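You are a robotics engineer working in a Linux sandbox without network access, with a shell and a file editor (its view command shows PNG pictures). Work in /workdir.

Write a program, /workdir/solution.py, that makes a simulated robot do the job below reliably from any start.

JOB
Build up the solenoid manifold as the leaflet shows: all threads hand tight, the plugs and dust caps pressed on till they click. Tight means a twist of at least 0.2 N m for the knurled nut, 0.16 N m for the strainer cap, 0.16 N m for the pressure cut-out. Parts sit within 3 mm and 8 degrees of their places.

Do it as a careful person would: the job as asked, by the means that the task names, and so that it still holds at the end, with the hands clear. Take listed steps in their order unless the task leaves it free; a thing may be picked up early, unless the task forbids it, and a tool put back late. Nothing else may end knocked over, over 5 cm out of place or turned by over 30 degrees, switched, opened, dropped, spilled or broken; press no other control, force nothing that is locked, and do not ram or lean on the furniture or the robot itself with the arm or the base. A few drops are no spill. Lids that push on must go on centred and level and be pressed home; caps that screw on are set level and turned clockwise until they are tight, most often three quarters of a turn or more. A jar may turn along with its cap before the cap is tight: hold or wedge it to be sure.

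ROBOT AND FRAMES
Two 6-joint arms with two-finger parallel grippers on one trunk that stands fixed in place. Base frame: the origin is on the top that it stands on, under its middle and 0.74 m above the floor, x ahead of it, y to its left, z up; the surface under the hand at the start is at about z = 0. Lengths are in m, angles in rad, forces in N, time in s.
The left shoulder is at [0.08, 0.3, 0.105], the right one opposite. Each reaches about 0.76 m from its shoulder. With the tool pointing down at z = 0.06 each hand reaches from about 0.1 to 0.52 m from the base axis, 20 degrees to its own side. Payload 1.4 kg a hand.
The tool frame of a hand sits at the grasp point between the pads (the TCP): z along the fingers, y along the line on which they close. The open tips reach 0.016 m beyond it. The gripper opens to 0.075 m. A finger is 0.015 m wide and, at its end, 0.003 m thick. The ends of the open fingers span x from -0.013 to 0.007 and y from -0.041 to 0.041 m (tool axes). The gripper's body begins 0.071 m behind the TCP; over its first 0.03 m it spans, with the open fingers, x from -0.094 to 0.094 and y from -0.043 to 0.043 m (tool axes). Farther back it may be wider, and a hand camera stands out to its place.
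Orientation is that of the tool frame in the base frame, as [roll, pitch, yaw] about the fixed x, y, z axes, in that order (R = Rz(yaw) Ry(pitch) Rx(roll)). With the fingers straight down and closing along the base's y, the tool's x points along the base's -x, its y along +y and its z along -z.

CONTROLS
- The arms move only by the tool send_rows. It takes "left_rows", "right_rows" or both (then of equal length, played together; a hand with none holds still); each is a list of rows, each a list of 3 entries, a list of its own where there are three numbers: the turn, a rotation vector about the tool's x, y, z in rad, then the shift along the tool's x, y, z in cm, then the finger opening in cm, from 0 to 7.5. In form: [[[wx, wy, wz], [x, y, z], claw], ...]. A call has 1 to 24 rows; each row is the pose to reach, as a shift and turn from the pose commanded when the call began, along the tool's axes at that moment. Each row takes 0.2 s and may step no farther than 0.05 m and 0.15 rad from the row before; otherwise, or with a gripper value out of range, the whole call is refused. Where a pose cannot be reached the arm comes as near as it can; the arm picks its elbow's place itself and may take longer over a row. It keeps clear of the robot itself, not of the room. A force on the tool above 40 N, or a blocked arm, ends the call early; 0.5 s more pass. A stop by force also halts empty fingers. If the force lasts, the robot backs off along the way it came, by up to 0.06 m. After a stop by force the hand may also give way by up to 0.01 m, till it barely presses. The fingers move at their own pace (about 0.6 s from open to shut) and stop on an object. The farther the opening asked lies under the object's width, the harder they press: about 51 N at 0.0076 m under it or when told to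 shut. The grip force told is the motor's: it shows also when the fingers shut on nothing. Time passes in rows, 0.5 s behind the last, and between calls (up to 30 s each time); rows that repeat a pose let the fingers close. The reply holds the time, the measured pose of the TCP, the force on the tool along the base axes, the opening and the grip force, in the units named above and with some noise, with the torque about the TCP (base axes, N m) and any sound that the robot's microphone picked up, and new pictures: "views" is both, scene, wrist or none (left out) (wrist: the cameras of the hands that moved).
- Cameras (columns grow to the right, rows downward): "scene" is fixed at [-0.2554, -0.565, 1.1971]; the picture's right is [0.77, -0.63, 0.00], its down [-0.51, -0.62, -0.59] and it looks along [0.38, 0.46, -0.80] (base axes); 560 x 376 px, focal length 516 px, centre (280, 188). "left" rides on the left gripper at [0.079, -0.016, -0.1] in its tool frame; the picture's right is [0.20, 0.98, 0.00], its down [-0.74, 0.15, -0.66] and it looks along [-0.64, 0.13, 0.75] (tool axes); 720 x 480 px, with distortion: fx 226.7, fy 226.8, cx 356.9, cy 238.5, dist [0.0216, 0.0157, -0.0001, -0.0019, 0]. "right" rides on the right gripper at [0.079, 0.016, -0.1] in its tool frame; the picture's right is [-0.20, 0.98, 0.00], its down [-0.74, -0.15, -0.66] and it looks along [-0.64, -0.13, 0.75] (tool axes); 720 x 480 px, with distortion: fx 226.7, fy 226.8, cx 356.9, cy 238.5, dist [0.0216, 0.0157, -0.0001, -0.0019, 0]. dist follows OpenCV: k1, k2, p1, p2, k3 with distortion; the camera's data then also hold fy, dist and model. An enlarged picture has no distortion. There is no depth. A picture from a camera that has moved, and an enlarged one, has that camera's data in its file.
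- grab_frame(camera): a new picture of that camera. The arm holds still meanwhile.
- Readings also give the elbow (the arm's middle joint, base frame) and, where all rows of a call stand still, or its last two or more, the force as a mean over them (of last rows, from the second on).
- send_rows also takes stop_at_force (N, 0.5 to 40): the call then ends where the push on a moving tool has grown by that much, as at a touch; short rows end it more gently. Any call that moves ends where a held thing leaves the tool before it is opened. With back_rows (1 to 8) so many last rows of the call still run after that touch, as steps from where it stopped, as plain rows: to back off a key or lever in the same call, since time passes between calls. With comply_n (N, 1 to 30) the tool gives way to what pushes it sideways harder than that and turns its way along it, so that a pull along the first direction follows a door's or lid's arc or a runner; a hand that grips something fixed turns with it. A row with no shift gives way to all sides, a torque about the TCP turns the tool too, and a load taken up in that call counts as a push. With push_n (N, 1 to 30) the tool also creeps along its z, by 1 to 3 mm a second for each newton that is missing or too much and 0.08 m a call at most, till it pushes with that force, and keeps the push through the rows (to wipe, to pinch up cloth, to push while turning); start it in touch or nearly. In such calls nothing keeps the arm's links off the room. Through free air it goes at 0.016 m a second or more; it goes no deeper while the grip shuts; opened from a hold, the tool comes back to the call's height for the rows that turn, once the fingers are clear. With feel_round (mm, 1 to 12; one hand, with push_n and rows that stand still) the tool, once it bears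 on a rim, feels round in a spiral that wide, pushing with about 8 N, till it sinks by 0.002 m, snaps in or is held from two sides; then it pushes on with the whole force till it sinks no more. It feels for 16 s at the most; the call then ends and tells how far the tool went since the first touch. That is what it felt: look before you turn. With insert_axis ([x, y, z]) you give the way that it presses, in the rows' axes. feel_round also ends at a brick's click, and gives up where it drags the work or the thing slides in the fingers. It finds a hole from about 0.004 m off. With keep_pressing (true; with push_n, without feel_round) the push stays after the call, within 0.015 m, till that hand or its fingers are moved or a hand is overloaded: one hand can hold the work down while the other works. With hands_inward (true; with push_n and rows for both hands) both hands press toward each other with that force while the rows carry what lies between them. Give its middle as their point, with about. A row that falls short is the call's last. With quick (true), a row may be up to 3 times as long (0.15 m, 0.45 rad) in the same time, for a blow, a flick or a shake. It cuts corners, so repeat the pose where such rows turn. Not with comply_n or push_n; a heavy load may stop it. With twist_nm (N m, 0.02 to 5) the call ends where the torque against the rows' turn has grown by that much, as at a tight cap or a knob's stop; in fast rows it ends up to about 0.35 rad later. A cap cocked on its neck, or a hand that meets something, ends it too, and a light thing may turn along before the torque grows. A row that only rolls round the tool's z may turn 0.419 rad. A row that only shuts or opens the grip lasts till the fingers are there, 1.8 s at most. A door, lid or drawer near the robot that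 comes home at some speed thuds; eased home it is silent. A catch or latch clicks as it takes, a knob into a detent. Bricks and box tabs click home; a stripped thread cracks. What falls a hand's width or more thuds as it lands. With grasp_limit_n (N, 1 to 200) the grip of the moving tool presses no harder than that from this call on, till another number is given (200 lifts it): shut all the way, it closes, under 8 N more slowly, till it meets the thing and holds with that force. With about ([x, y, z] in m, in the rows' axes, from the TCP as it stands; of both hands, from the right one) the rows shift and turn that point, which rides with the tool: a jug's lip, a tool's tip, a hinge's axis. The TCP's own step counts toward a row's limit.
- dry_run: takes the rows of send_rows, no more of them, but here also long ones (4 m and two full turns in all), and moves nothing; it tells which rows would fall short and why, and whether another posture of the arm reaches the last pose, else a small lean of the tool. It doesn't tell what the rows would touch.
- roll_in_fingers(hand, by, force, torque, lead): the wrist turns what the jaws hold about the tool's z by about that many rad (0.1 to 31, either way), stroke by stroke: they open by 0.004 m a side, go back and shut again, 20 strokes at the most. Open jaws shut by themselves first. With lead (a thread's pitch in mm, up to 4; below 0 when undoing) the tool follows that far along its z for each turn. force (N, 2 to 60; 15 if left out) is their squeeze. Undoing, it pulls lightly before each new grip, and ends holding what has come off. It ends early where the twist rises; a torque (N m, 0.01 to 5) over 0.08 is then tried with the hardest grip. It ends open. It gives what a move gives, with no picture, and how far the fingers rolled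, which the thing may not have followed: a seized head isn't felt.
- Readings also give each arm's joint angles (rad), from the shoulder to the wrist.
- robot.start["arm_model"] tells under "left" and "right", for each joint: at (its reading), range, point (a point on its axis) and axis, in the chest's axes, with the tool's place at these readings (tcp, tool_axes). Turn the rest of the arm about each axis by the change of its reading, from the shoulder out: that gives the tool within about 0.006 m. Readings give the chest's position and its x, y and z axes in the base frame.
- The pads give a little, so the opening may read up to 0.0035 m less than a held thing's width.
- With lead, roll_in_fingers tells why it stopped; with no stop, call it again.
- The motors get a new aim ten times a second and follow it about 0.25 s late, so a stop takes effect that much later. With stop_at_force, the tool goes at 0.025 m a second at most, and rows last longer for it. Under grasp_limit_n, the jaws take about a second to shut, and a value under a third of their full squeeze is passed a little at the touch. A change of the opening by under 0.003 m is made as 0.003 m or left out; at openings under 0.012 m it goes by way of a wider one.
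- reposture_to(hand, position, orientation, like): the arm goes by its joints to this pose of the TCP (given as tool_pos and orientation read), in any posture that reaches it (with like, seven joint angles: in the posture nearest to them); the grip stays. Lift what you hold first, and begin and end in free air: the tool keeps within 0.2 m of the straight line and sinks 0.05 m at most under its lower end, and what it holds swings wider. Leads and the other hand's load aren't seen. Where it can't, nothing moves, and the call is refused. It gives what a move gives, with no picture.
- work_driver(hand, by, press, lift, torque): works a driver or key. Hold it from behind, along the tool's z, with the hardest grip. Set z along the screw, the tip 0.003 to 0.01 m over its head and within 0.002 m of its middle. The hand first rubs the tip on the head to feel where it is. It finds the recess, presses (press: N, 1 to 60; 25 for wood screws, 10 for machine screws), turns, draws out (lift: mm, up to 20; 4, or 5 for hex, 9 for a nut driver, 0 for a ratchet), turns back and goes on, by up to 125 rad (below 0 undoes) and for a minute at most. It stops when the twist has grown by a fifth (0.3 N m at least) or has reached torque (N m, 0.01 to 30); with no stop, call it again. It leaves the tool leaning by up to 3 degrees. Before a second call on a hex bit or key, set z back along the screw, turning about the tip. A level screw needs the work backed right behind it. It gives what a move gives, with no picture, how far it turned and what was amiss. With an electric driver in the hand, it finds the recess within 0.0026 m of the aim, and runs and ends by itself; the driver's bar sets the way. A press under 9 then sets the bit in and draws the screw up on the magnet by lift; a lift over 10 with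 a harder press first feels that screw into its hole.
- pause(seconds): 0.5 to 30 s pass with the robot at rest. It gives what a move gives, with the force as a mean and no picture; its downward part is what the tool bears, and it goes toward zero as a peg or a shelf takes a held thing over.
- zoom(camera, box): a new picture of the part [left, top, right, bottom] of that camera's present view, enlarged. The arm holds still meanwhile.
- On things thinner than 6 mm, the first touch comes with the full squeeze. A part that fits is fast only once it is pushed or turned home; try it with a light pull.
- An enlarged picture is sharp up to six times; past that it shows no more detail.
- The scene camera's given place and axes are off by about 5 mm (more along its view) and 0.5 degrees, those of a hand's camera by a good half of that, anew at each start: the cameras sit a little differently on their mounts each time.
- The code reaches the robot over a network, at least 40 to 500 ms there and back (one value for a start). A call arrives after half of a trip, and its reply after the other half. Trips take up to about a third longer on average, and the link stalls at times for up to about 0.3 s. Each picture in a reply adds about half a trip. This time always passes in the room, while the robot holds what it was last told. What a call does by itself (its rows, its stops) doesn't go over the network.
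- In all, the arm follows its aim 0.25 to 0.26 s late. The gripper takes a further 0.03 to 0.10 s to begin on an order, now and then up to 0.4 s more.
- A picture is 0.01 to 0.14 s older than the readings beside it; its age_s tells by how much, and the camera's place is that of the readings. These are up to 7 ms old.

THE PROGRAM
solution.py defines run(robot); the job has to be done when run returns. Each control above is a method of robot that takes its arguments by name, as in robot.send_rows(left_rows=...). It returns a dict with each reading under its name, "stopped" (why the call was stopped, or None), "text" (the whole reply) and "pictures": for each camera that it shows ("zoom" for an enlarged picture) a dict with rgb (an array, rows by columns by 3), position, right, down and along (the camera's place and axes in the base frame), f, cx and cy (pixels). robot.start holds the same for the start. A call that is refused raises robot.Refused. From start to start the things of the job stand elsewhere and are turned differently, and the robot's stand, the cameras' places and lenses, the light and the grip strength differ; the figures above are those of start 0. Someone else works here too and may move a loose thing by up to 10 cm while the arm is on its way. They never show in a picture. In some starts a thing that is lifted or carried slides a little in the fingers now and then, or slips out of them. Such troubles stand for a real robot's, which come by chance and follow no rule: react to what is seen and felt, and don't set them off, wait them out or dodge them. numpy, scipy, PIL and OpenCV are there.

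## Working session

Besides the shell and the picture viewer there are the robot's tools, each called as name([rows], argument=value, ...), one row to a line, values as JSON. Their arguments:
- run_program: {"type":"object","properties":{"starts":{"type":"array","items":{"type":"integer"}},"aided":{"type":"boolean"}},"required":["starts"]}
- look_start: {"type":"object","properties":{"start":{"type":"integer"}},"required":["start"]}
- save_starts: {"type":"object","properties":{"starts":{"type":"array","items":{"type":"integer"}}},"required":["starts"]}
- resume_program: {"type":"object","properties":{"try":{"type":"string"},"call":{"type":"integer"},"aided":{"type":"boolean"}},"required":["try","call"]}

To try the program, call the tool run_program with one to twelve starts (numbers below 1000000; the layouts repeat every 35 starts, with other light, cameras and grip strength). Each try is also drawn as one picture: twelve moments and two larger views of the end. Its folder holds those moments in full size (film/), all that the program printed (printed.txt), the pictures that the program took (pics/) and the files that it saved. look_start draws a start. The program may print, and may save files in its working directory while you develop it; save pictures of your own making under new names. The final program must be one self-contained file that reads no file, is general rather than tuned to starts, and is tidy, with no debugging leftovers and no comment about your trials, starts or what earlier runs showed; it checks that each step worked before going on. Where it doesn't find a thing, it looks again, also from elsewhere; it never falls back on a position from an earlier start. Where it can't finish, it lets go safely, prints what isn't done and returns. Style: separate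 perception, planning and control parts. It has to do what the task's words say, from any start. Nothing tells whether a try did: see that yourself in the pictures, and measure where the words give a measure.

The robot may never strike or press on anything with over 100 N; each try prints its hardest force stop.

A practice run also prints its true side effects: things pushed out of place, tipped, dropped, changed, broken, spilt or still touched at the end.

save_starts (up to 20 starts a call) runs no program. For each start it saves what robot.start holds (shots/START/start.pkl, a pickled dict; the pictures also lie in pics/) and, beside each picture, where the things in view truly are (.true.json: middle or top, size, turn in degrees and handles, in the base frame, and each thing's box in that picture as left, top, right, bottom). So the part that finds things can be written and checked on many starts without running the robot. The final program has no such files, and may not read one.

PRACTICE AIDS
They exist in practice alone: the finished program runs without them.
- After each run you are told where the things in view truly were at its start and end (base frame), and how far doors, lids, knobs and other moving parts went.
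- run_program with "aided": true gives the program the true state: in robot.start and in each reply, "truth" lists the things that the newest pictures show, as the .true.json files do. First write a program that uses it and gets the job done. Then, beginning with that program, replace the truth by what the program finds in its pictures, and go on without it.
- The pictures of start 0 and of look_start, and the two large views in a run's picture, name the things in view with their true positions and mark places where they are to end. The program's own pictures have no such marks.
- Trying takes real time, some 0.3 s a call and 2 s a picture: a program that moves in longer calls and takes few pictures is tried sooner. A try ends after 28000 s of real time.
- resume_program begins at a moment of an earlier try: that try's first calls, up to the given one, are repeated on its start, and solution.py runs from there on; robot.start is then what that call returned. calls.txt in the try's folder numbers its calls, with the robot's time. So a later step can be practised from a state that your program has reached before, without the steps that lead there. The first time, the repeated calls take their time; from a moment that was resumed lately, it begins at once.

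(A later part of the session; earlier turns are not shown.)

```bash
cd /workdir; ls -la . src dev runs tools; wc -l src/*.py dev/*.py
```

```text
.:
total 60
drwxr-xr-x  9 agent agent  4096 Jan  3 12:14 .
drwxr-xr-x 22 root  root   4096 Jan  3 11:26 ..
drwxr-xr-x  2 agent agent  4096 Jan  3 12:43 dev
drwxr-xr-x  2 agent agent  4096 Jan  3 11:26 pics
drwxr-xr-x 15 agent agent  4096 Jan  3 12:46 runs
drwxr-xr-x 22 agent agent  4096 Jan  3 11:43 shots
-rw-r--r--  1 agent agent 16917 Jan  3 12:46 solution.py
drwxr-xr-x  2 agent agent  4096 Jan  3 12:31 src
drwxr-xr-x  3 agent agent  4096 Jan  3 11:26 start0
drwxr-xr-x  2 agent agent  4096 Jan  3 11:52 tools

dev:
total 147348
drwxr-xr-x 2 agent agent     4096 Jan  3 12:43 .
drwxr-xr-x 9 agent agent     4096 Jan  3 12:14 ..
-rw-r--r-- 1 agent agent     1743 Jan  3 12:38 MP.pkl
-rw-r--r-- 1 agent agent     1774 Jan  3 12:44 PP.pkl
-rw-r--r-- 1 agent agent     4280 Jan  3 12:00 ba.py
-rw-r--r-- 1 agent agent     4146 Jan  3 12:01 ba006.pkl
-rw-r--r-- 1 agent agent     3282 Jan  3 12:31 ba1.py
-rw-r--r-- 1 agent agent      428 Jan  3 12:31 col0.py
-rw-r--r-- 1 agent agent    15786 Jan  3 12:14 collect_survey.py
-rw-r--r-- 1 agent agent     2370 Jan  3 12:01 common0.py
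-rw-r--r-- 1 agent agent     3201 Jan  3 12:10 common1.py
-rw-r--r-- 1 agent agent     3054 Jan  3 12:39 err.pkl
-rw-r--r-- 1 agent agent      436 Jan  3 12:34 err0.py
-rw-r--r-- 1 agent agent    26763 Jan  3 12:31 fing.pkl
-rw-r--r-- 1 agent agent     1956 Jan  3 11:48 kin0.py
-rw-r--r-- 1 agent agent      252 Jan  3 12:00 lib0.py
-rw-r--r-- 1 agent agent      328 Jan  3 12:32 lib1.py
-rw-r--r-- 1 agent agent     2162 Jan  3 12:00 man0.py
-rw-r--r-- 1 agent agent     3289 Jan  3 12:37 man1.py
-rw-r--r-- 1 agent agent     3362 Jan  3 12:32 manifolds.pkl
-rw-r--r-- 1 agent agent     2432 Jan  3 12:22 parts0.py
-rw-r--r-- 1 agent agent     1996 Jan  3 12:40 parts1.py
-rw-r--r-- 1 agent agent 77463478 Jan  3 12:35 views.pkl
-rw-r--r-- 1 agent agent 73276557 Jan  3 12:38 views2.pkl
-rw-r--r-- 1 agent agent     4930 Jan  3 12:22 vis0.py

runs:
total 60
drwxr-xr-x 15 agent agent 4096 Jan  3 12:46 .
drwxr-xr-x  9 agent agent 4096 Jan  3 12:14 ..
drwxr-xr-x  3 agent agent 4096 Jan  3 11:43 002_start1
drwxr-xr-x  4 agent agent 4096 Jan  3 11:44 003_start0
drwxr-xr-x  4 agent agent 4096 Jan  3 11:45 004_start0
drwxr-xr-x  4 agent agent 4096 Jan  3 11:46 005_start0
drwxr-xr-x  4 agent agent 4096 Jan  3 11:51 006_start0
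drwxr-xr-x  4 agent agent 4096 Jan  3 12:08 007_start0
drwxr-xr-x  4 agent agent 4096 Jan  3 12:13 008_start0
drwxr-xr-x  4 agent agent 4096 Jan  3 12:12 008_start2
drwxr-xr-x  4 agent agent 4096 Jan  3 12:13 008_start7
drwxr-xr-x  4 agent agent 4096 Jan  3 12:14 008_start9
drwxr-xr-x  4 agent agent 4096 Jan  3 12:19 009_start0
drwxr-xr-x  4 agent agent 4096 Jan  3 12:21 010_start0
drwxr-xr-x  4 agent agent 4096 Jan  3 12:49 011_start9

src:
total 40
drwxr-xr-x 2 agent agent  4096 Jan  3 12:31 .
drwxr-xr-x 9 agent agent  4096 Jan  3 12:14 ..
-rw-r--r-- 1 agent agent  7904 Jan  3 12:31 a_geometry.py
-rw-r--r-- 1 agent agent  4080 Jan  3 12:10 c_kinematics.py
-rw-r--r-- 1 agent agent 12797 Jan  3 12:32 d_vision.py
-rw-r--r-- 1 agent agent   130 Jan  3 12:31 head.py

tools:
total 16
drwxr-xr-x 2 agent agent 4096 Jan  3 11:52 .
drwxr-xr-x 9 agent agent 4096 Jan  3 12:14 ..
-rw-r--r-- 1 agent agent  573 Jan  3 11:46 mont.py
-rw-r--r-- 1 agent agent  669 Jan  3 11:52 view.py
  184 src/a_geometry.py
   70 src/c_kinematics.py
  231 src/d_vision.py
    8 src/head.py
   70 dev/ba.py
   48 dev/ba1.py
    3 dev/col0.py
  302 dev/collect_survey.py
   41 dev/common0.py
   50 dev/common1.py
    7 dev/err0.py
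   43 dev/kin0.py
    6 dev/lib0.py
    6 dev/lib1.py
   27 dev/man0.py
   45 dev/man1.py
   27 dev/parts0.py
   18 dev/parts1.py
   89 dev/vis0.py
 1275 total
```

```bash
cd /workdir; cat src/head.py src/a_geometry.py src/c_kinematics.py
```

```text
import collections
import functools
import itertools

import cv2
import numpy as np
from scipy.spatial.transform import Rotation

# =====================================================================================================================
# Geometry: poses are 4 x 4 matrices, lengths are in metres unless a name or a docstring says otherwise
# =====================================================================================================================

MM = 1e-3
DEG = np.pi / 180
X, Y, Z = np.eye(3)


def rot(vector):
    return cv2.Rodrigues(np.asarray(vector, float))[0]


def rotvec(matrix):
    return Rotation.from_matrix(matrix[:3, :3]).as_rotvec()


def pose(position=(0, 0, 0), turn=(0, 0, 0)):
    """A pose from a position and a rotation, which is a vector or a matrix."""
    result = np.eye(4)
    result[:3, :3] = turn if np.ndim(turn) == 2 else rot(turn)
    result[:3, 3] = position
    return result


def inv(frame):
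    return pose(-frame[:3, :3].T @ frame[:3, 3], frame[:3, :3].T)


def apply(frame, points):
    return np.asarray(points, float) @ frame[:3, :3].T + frame[:3, 3]


def nudged(frame, step):
    """The frame shifted by step[:3] and turned about its own origin by step[3:], both in the outer axes."""
    return pose(frame[:3, 3] + step[:3], rot(step[3:]) @ frame[:3, :3])


def shifted(frame, shift):
    return pose(frame[:3, 3] + shift, frame[:3, :3])


def difference(to, start):
    """The step with which nudged() takes one frame to the other."""
    return np.r_[to[:3, 3] - start[:3, 3], rotvec(to[:3, :3] @ start[:3, :3].T)]


def unit(vectors):
    return vectors / (np.linalg.norm(vectors, axis=-1, keepdims=True) + 1e-12)


def wrap(angle):
    return (angle + np.pi) % (2 * np.pi) - np.pi


def heading(vector):
    return np.arctan2(vector[1], vector[0])


def turn_between(a, b):
    """The shortest rotation vector that takes direction a to direction b."""
    axis = np.cross(a, b)
    return unit(axis) * np.arctan2(np.linalg.norm(axis), np.dot(a, b))


class Solid:
    """A convex body lofted through rings of corners, with one colour class."""

    def __init__(self, rings, colour, sharp=True):
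        rings = np.asarray(rings, float)
        count, sides = rings.shape[:2]
        self.colour, self.sharp, self.rings = colour, sharp, rings
        self.corners = rings.reshape(-1, 3)
        self.middle = (self.corners.min(0) + self.corners.max(0)) / 2
        self.radius = np.linalg.norm(self.corners - self.middle, axis=1).max()
        ahead = np.roll(rings, -1, axis=1)
        walls = np.cross(ahead[1:] - rings[:-1], rings[1:] - ahead[:-1]).reshape(-1, 3)
        caps = [np.cross(ring, np.roll(ring, -1, axis=0)).sum(0) for ring in (rings[0], rings[-1])]
        spots = np.r_[(rings[:-1] + rings[1:] + ahead[:-1] + ahead[1:]).reshape(-1, 3) / 4, rings[[0, -1]].mean(1)]
        normals = unit(np.r_[walls, caps])
        self.normals = normals * np.sign(((spots - self.corners.mean(0)) * normals).sum(1))[:, None]
        self.offsets = (self.normals * spots).sum(1)
        index = np.arange(count * sides).reshape(count, sides)
        foot, top = np.full((1, sides), len(walls)), np.full((1, sides), len(walls) + 1)
        self.edges = np.r_[np.c_[index.ravel(), np.roll(index, -1, 1).ravel()],
                           np.c_[index[:-1].ravel(), index[1:].ravel()]]
        self.faces = np.r_[np.c_[np.r_[foot, index[:-1]].ravel(), np.r_[index[:-1], top].ravel()],
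                           np.c_[index[:-1].ravel(), np.roll(index[:-1], 1, 1).ravel()]]
        self.creases = (self.normals[self.faces[:, 0]] * self.normals[self.faces[:, 1]]).sum(1) < np.cos(28 * DEG)

    def moved(self, frame):
        return Solid(apply(frame, self.rings), self.colour, self.sharp)

    def outline(self, eye):
        """The edges that can show from a viewpoint: creases with a face toward it, and the silhouette."""
        facing = (self.normals @ eye > self.offsets)[self.faces]
        return np.flatnonzero((facing[:, 0] != facing[:, 1]) | (self.creases & facing.any(1)))

    def hit(self, eye, rays):
        """Which unit rays from the eye meet the body, how far off, and on which face."""
        toward = self.middle - eye
        along = rays @ toward
        near = np.flatnonzero((along > 0) & (toward @ toward - along ** 2 < self.radius ** 2))
        rate = rays[near] @ self.normals.T
        reach = (self.offsets - 1e-5 - self.normals @ eye) / np.where(np.abs(rate) < 1e-9, 1e-9, rate)
        entries = np.where(rate < 0, reach, -np.inf)
        entry = entries.max(1, initial=-np.inf)
        met = (entry > 0) & (entry < np.where(rate > 0, reach, np.inf).min(1, initial=np.inf))
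        return near[met], entry[met], entries[met].argmax(1)

    def distance(self, points):
        """A close lower bound of the points' distance from the body; below zero inside it."""
        return (points @ self.normals.T - self.offsets).max(1)


def placed(rings, at, axis):
    """Rings given in millimetres about the z axis, turned onto another axis and put at a place."""
    return (np.asarray(rings, float) @ rot(turn_between(Z, axis)).T + at) * MM


def lathe(profile, colour, at=(0, 0, 0), axis=Z, sides=32, phase=0.0, sharp=True):
    """A turned or, with few sides, a faceted body from (radius, height) pairs in millimetres."""
    angles = phase + 2 * np.pi * np.arange(sides) / sides
    grow = 1 / np.cos(np.pi / sides) if sides <= 8 else 2 / (1 + np.cos(np.pi / sides))
    return Solid(placed([np.c_[r * grow * np.cos(angles), r * grow * np.sin(angles), np.full(sides, z)]
                         for r, z in profile], at, axis), colour, sharp)


def rod(radius, low, high, colour, **place):
    return lathe([(radius, low), (radius, high)], colour, **place)


def block(xs, ys, zs, colour, bevel=0.0, at=(0, 0, 0), sharp=True):
    """A box between limits in millimetres, with its edges bevelled if asked."""
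    def ring(z, inset, cut):
        (x0, x1), (y0, y1) = (xs[0] + inset, xs[1] - inset), (ys[0] + inset, ys[1] - inset)
        if not bevel:
            return [(x0, y0, z), (x1, y0, z), (x1, y1, z), (x0, y1, z)]
        return [(x0 + cut, y0, z), (x1 - cut, y0, z), (x1, y0 + cut, z), (x1, y1 - cut, z),
                (x1 - cut, y1, z), (x0 + cut, y1, z), (x0, y1 - cut, z), (x0, y0 + cut, z)]

    levels = [(zs[0], 0, 0), (zs[1], 0, 0)]
    if bevel:
        levels = [(zs[0], bevel, 0.01), (zs[0] + bevel, 0, bevel), (zs[1] - bevel, 0, bevel), (zs[1], bevel, 0.01)]
    return Solid(placed([ring(*level) for level in levels], at, Z), colour, sharp)


def tube(inner, outer, low, high, colour, sides=20):
    """A hollow cylinder as a list of convex staves."""
    staves = []
    for k in range(sides):
        a, b = (np.array([np.cos(t), np.sin(t)]) * 2 / (1 + np.cos(np.pi / sides))
                for t in 2 * np.pi * np.array([k - 0.01, k + 1.01]) / sides)
        staves.append(Solid(np.array([[(*p, z) for p in (inner * a, outer * a, outer * b, inner * b)]
                                      for z in (low, high)]) * MM, colour))
    return staves


class Shape:
    """Solids that belong together."""

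    def __init__(self, solids):
        self.solids = solids
        self.corners = np.concatenate([solid.corners for solid in solids])
        self.middle = (self.corners.min(0) + self.corners.max(0)) / 2
        self.radius = np.linalg.norm(self.corners - self.middle, axis=1).max()


class Body:
    """A shape at a pose."""

    def __init__(self, shape, frame):
        self.shape, self.frame = shape, frame

    @property
    def middle(self):
        return apply(self.frame, self.shape.middle)


def spread_of(shifts, turns, frame=np.eye(4), about=(0, 0, 0)):
    """The covariance of a pose from deviations along a frame's axes; it turns about a point off its origin."""
    carry = np.kron(np.eye(2), frame[:3, :3])
    carry[:3, 3:] = np.cross(np.eye(3), about) @ frame[:3, :3]
    return carry @ np.diag(np.r_[np.broadcast_to(shifts, 3), np.broadcast_to(turns, 3)] ** 2) @ carry.T
# =====================================================================================================================
# Kinematics
# =====================================================================================================================

REAL_JOINTS = [0, 1, 3, 4, 5, 6]
UPRIGHT = np.array([0, 0, 0, 0, np.pi / 2, 0])


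class Chain:
    """One arm's joints: a turntable, three parallel pitch joints, a yaw joint and a roll joint."""

    def __init__(self, model, chest):
        self.limits = np.array(model["range"])[REAL_JOINTS]
        self.at = np.array(model["at"])[REAL_JOINTS]
        self.points = np.array(model["point"])[REAL_JOINTS] + chest
        self.axes = unit(np.array(model["axis"])[REAL_JOINTS])
        self.tool = pose(model["tcp"] + chest, Rotation.from_matrix(np.transpose(model["tool_axes"])).as_matrix())
        links = self.links(UPRIGHT[None])[0]
        self.points = np.array([apply(link, point) for link, point in zip(links, self.points)])
        self.axes = np.round([link[:3, :3] @ axis for link, axis in zip(links, self.axes)])
        self.tool = pose((links[5] @ self.tool)[:3, 3])
        self.at, self.base = UPRIGHT, self.points[0, :2]
        self.wrist = np.array([self.points[5, 0], self.base[1], self.points[4, 2]])

    def links(self, joints):
        """For each row of joint angles, how each of the six links has moved from the model's posture."""
        moved, result = np.eye(4), []
        for point, axis, angle in zip(self.points, self.axes, (joints - self.at).T):
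            cross = np.cross(np.eye(3), axis)
            step = np.tile(np.eye(4), (len(joints), 1, 1))
            step[:, :3, :3] += np.sin(angle)[:, None, None] * cross + (1 - np.cos(angle))[:, None, None] * (cross @ cross)
            step[:, :3, 3] = point - step[:, :3, :3] @ point
            moved = moved @ step
            result.append(moved)
        return np.stack(result, 1)

    def forward(self, joints):
        tools = self.links(np.atleast_2d(joints))[:, 5] @ self.tool
        return tools if np.ndim(joints) == 2 else tools[0]

    def lines(self, joints):
        """A point on each joint's axis, the axes, and the tool's pose."""
        links = self.links(joints[None])[0]
        points = np.einsum("kij,kj->ki", links[:, :3, :3], self.points) + links[:, :3, 3]
        return points, np.einsum("kij,kj->ki", links[:, :3, :3], self.axes), links[5] @ self.tool

    def jacobian(self, joints):
        points, axes, tool = self.lines(joints)
        return np.r_[np.cross(axes, tool[:3, 3] - points).T, axes.T]

    def inverse(self, tools):
        """The elbow-up joint angles for each tool pose, and the least room (rad) that they leave to any limit."""
        tools = np.reshape(tools, (-1, 4, 4))
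        turn = tools[:, :3, :3]
        wrist = tools[:, :3, 3] + turn @ (self.wrist - self.tool[:3, 3]) - np.r_[self.base, 0]
        bearing = np.arctan2(wrist[:, 1], wrist[:, 0])
        local = Rotation.from_rotvec(-bearing[:, None] * Z).as_matrix() @ turn
        pitch = np.arctan2(local[:, 0, 2], local[:, 2, 2])
        pitch = (pitch + np.pi / 2) % (2 * np.pi) - np.pi / 2
        yaw, roll = -np.arcsin(np.clip(local[:, 1, 2], -1, 1)), np.arctan2(local[:, 1, 0], local[:, 1, 1])
        flat = self.points[:, 2] + 1j * (self.points[:, 0] - self.base[0])
        upper, fore, hand = flat[2] - flat[1], flat[3] - flat[2], self.wrist[2] - flat[3].real
        span = wrist[:, 2] + 1j * np.hypot(wrist[:, 0], wrist[:, 1]) - hand * np.exp(1j * pitch) - flat[1]
        cosine = (abs(span) ** 2 - abs(upper) ** 2 - abs(fore) ** 2) / (2 * abs(upper) * abs(fore))
        bend = np.arccos(np.clip(cosine, -1, 1))
        elbow = bend - np.angle(fore / upper)
        shoulder = np.angle(span / (upper + fore * np.exp(1j * elbow)))
        joints = UPRIGHT + np.c_[bearing, shoulder, elbow, pitch - shoulder - elbow, yaw, roll] * self.axes.sum(1)
        room = np.minimum(joints - self.limits[:, 0], self.limits[:, 1] - joints).min(1)
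        return joints, np.minimum(room, np.where(cosine < 1, bend - 0.35, -1))
```

```bash
cd /workdir; cat src/d_vision.py; cat dev/col0.py
```

```text
# =====================================================================================================================
# Perception, one picture at a time: colours, rendering, and fitting a known shape to what is seen
# =====================================================================================================================


def colour_features(rgb):
    logs = np.log(rgb.astype(np.float32) + 8)
    return np.stack([logs[..., 0] - logs[..., 1], logs[..., 2] - logs[..., 1], logs.mean(-1)], -1)


@functools.cache
def colour_table():
    """For a grid of colours relative to the bench's wood, how plausible each class is, from 0 to 1."""
    grid = np.stack(np.meshgrid(*[np.linspace(-2, 2, 81)] * 3, indexing="ij"), -1).astype(np.float32)
    density = np.zeros((ANY, *grid.shape[:3]), np.float32)
    for colour, modes in COLOUR_MODES.items():
        for share, mean, spread in modes:
            density[colour] += share / np.prod(spread) * (1 + (((grid - mean) / spread) ** 2).sum(-1) / 8) ** -5.5
    plausible = np.minimum(1, 1.5 * np.sqrt(density / np.maximum(density.max(0), 1e-3)))
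    return np.concatenate([plausible, np.ones((1, *grid.shape[:3]), np.float32)])


class View:
    """A picture without distortion, with its camera's pose and the parts of the robot that hide some of it."""

    def __init__(self, picture):
        self.rgb, self.f, self.centre = picture["rgb"], picture["f"], np.array([picture["cx"], picture["cy"]]) - 0.5
        axes = np.array([picture["right"], picture["down"], picture["along"]]).T
        self.camera = pose(picture["position"], Rotation.from_matrix(axes).as_matrix())
        self.size = np.array(self.rgb.shape[1::-1])
        self.tone = cv2.GaussianBlur(self.rgb.astype(np.float32), (0, 0), 0.7)
        self.robot = []

    @property
    def eye(self):
        return self.camera[:3, 3]

    def wood(self):
        features = colour_features(self.tone[::4, ::4]).reshape(-1, 3)
        wood = np.array([0.24, -0.38, 4.9])
        for spread in (0.16, 0.1, 0.06, 0.04):
            weights = np.exp(-0.5 * (((features - wood) / [spread, 1.5 * spread, 0.35]) ** 2).sum(1))
            wood = (weights @ features + 5 * wood) / (weights.sum() + 5)
        return wood

    def plausible(self):
        """Classes by rows by columns: how well each pixel's colour suits each class."""
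        cells = np.clip(np.rint((colour_features(self.tone) - self.wood + 2) * 20), 0, 80).astype(int)
        return colour_table()[:, cells[..., 0], cells[..., 1], cells[..., 2]]

    def project(self, points):
        local = apply(inv(self.camera), points)
        return self.f * local[..., :2] / np.maximum(local[..., 2:], 1e-3) + self.centre

    def scale(self, point):
        """Pixels to the metre at a point."""
        return self.f / max(apply(inv(self.camera), point)[2], 0.03)

    def rays(self, pixels):
        flat = (np.reshape(pixels, (-1, 2)) - self.centre) / self.f
        return unit(np.c_[flat, np.ones(len(flat))]) @ self.camera[:3, :3].T

    def on_plane(self, pixels, height):
        rays = self.rays(pixels)
        return self.eye + rays * (height - self.eye[2]) / np.minimum(rays[:, 2:], -1e-3)

    def inside(self, pixels, margin=3):
        return ((pixels >= margin) & (pixels < self.size - 1 - margin)).all(-1)

    def index(self, pixels):
        cells = np.clip(np.rint(pixels), 0, self.size - 1).astype(int)
        return cells[..., 1], cells[..., 0]

    def suits(self, colours, pixels):
        return self.plausible[(colours, *self.index(pixels))]


def cast(bodies, eye, rays, blank=WOOD):
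    """For each unit ray the distance, the colour class and the normal of the nearest surface."""
    depth, colour, normal = np.full(len(rays), 9.0), np.full(len(rays), blank), np.zeros((len(rays), 3))
    for body in bodies:
        toward = body.middle - eye
        along = rays @ toward
        near = np.flatnonzero(toward @ toward - np.maximum(along, 0) ** 2 < body.shape.radius ** 2)
        local_eye, local_rays = apply(inv(body.frame), eye), rays[near] @ body.frame[:3, :3]
        for solid in body.shape.solids if len(near) else ():
            which, far, face = solid.hit(local_eye, local_rays)
            nearer = far < depth[near[which]]
            which = near[which[nearer]]
            depth[which], colour[which] = far[nearer], solid.colour
            normal[which] = solid.normals[face[nearer]] @ body.frame[:3, :3].T
    return depth, colour, normal


class Outline:
    """Points along the edges of a body that should show in a view, with the colours on their two sides."""

    def __init__(self, view, body, others, most=600):
        local_eye = apply(inv(body.frame), view.eye)
        ends = np.concatenate([solid.corners[solid.edges[solid.outline(local_eye)]]
                               for solid in body.shape.solids if solid.sharp])
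        ends = ends[(apply(inv(view.camera) @ body.frame, ends)[..., 2] > 0.02).all(1)]
        tips = view.project(apply(body.frame, ends))
        seen = ((tips.max(1) > 0) & (tips.min(1) < view.size)).all(1)
        ends, tips = ends[seen], tips[seen]
        lengths = np.linalg.norm(tips[:, 1] - tips[:, 0], axis=1)
        marks = np.arange(1, lengths.sum(), np.clip(lengths.sum() / (4 * most), 3, 8))
        edge = np.searchsorted(np.cumsum(lengths), marks)
        share = (np.cumsum(lengths)[edge] - marks) / lengths[edge]
        points = ends[edge, 1] + share[:, None] * (ends[edge, 0] - ends[edge, 1])
        pixels = view.project(apply(body.frame, points))
        across = unit(tips[edge, 1] - tips[edge, 0]) @ [[0, 1], [-1, 0]]
        rays = view.rays([pixels, pixels - 1.5 * across, pixels + 1.5 * across])
        depth, colour, normal = (a.reshape(3, len(points), *a.shape[1:])
                                 for a in cast([body, *others, *view.robot], view.eye, rays))
        folded = ((normal[1] * normal[2]).sum(1) < 0.85) & (colour[1] != DARK)
        shown = (view.inside(pixels, 5) & (depth[0] > np.linalg.norm(points - local_eye, axis=1) - 0.6 * MM)
                 & ((colour[1] != colour[2]) | folded))
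        self.view, self.points, self.across, self.colours = view, points[shown], across[shown], colour[1:, shown]
        self.pixels = pixels[shown]

    def strength(self, shifts):
        """Points by shifts: how much the picture looks like each edge that far from where it is expected."""
        view, across = self.view, self.across[:, None]
        pixels = self.pixels[:, None] + shifts
        before, after = (sum(cv2.remap(view.tone, (pixels + side * across + k * across @ [[0, 1], [-1, 0]])
                                       .astype(np.float32), None, cv2.INTER_LINEAR, borderMode=cv2.BORDER_REPLICATE)
                             for k in (-0.8, 0.8)) for side in (-1, 1))
        step = (after - before) / ((after + before) / 2 + 50)
        mean = step.mean(2)
        contrast = np.sqrt(mean ** 2 + 3 * ((step - mean[..., None]) ** 2).sum(2))
        suited = [0.25 + 0.75 * view.suits(colour[:, None], pixels + side * across)
                  for colour, side in zip(self.colours, (-2.5, 2.5))]
        return contrast, suited[0] * suited[1]

    def best_shift(self, reach):
        """The shift of the whole outline in the picture that suits it best, and how well."""
        steps = np.linspace(-reach, reach, 2 * int(min(reach / 2, 14)) + 1)
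        shifts = np.stack(np.meshgrid(steps, steps), -1).reshape(-1, 2)
        contrast, suited = self.strength(shifts)
        merit = (np.minimum(contrast / 0.15, 1) * suited).mean(0) * (1 - 0.1 * ((shifts / reach) ** 2).sum(1))
        return shifts[merit.argmax()], merit.max()

    def offsets(self, reach):
        """How far across each point the real edge lies, and how sure that is."""
        steps = np.arange(-reach - 1, reach + 2)
        contrast, suited = self.strength(steps[:, None] * self.across[:, None])
        left, middle, right = contrast[:, :-2], contrast[:, 1:-1], contrast[:, 2:]
        offset = steps[1:-1] + np.clip(0.5 * (right - left) / (2 * middle - right - left + 1e-9), -0.5, 0.5)
        peak = ((middle >= left) & (middle > right)) * suited[:, 1:-1]
        best = (peak * np.minimum(middle, 0.4) ** 0.7 * np.exp(-(offset / reach) ** 2)).argmax(1)
        rows = np.arange(len(best))
        return offset[rows, best], (np.minimum(1, middle / 0.15) * peak)[rows, best]

    def gradient(self, frame):
        """How far each point moves across its edge in the picture for a step of the body's frame."""
        view, world = self.view, apply(frame, self.points)
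        local = apply(inv(view.camera), world)
        slope = np.c_[self.across, -(self.across * local[:, :2]).sum(1) / local[:, 2]] * view.f / local[:, 2:]
        slope = slope @ view.camera[:3, :3].T
        return np.c_[slope, np.cross(world - frame[:3, 3], slope)]


Fit = collections.namedtuple("Fit", "frame quality information count")


def fit(view, body, others, spread, reach, start=None):
    """The pose that suits a body's edges best, given the covariance of its present one and a search width (px)."""
    prior, frame = np.linalg.inv(spread), body.frame if start is None else start
    result = Fit(frame, 0.0, np.zeros((6, 6)), 0)
    for width in ([reach] if reach > 6 else []) + [6, 4, 3, 3]:
        outline = Outline(view, Body(body.shape, frame), others)
        if len(outline.points) < 12:
            return result
        if width > 6:
            offset, sure = outline.across @ outline.best_shift(width)[0], np.ones(len(outline.points))
        else:
            offset, sure = outline.offsets(width)
        slope, step = outline.gradient(frame), np.zeros(6)
        worth = min(0.5, 60 / len(offset)) / max(1, width / 3) ** 2
        for _ in range(6):
            weights = worth * sure / (1 + ((offset - slope @ step) / max(1, width / 3) / (1 + 99 * (width > 6))) ** 2) ** 2
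            information = slope.T @ (slope * weights[:, None])
            step = np.linalg.solve(information + prior, slope.T @ (weights * offset) - prior @ difference(frame, body.frame))
        frame = nudged(frame, step)
        result = Fit(frame, float((sure * (np.abs(offset - slope @ step) < 1.3)).mean()), information, len(offset))
    return result


Match = collections.namedtuple("Match", "frame gain quality shown")


def match(view, shape, frames, others, reach):
    """Renders poses of a shape and slides them over the picture by up to reach (m); gives the best of each.

    The gain is the area (square mm) that the shape explains better than the other bodies and the bench do."""
    middle = apply(frames[0], shape.middle)
    cell, half = shape.radius / 17, 21
    slide, pitch = int(reach / cell) + 1, cell * view.scale(middle)
    steps = np.arange(-half - slide, half + slide + 1) * pitch
    pixels = view.project(middle) + np.stack(np.meshgrid(steps, steps), -1)
    depth, behind, _ = cast([*others, *view.robot], view.eye, view.rays(pixels))
    depth, behind = depth.reshape(pixels.shape[:2]), behind.reshape(pixels.shape[:2])
    shown = view.inside(pixels) & (depth > np.linalg.norm(middle - view.eye) - min(shape.radius, 0.03))
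    suits = sum(view.suits(slice(None), pixels + pitch * np.array(corner))
                for corner in itertools.product((-0.25, 0.25), repeat=2)) / 4
    square = np.ones((3, 3), np.uint8)
    known = np.max([suits[c] * cv2.dilate(np.uint8(behind == c), square) for c in np.unique(behind)], axis=0)
    rays = view.rays(pixels[slide:-slide, slide:-slide])
    drawn = np.array([cast([Body(shape, frame)], view.eye, rays, blank=-1)[1] for frame in frames])
    inner = drawn >= 0
    rim = np.array([cv2.dilate(np.uint8(mask).reshape(2 * half + 1, -1), square, iterations=3).ravel()
                    for mask in inner]) & ~inner

    def total(values, masks):
        windows = np.lib.stride_tricks.sliding_window_view(np.float32(values * shown), (2 * half + 1,) * 2)
        return windows.reshape(-1, masks.shape[1]) @ np.float32(masks.T)

    agreed = sum(total(suits[c], drawn == c) for c in np.unique(drawn[inner]))
    area, stray = total(1, inner), total(1 - known, rim)
    gain = (agreed - total(known, inner) - 0.5 * stray) * (cell / MM) ** 2
    quality = np.minimum(agreed / (area + 1), 1 - stray / (total(1, rim) + 1))
    matches = []
    for k, best in enumerate(gain.argmax(0)):
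        centre = apply(frames[k], shape.middle)
        shift = (np.array(divmod(best, 2 * slide + 1))[::-1] - slide) * pitch
        moved = shifted(frames[k], view.on_plane(view.project(centre) + shift, centre[2])[0] - centre)
        matches.append(Match(moved, gain[best, k], quality[best, k], area[best, k] / (inner[k].sum() + 1)))
    return sorted(matches, key=lambda found: -found.gain)
WOOD, DARK, LIGHT, STEEL, BRASS, COPPER, RED, GREEN, BLUE, ANY = range(10)
COLOUR_MODES={WOOD:[(1,(0,0,-.05),(.04,.06,.25))],DARK:[(1,(-.18,.33,-1.0),(.1,.12,.35))],LIGHT:[(1,(-.22,.35,.2),(.06,.1,.3))],STEEL:[(1,(-.08,.15,-.3),(.1,.18,.4))],
BRASS:[(1,(.08,-.7,-.4),(.15,.3,.45))],COPPER:[(1,(.45,-.2,-.3),(.2,.2,.4))],RED:[(1,(1.,.35,-.6),(.25,.12,.4))],GREEN:[(1,(-1,.0,-.7),(.3,.15,.5))],BLUE:[(1,(-.7,1.,-.4),(.2,.2,.5))]}
```

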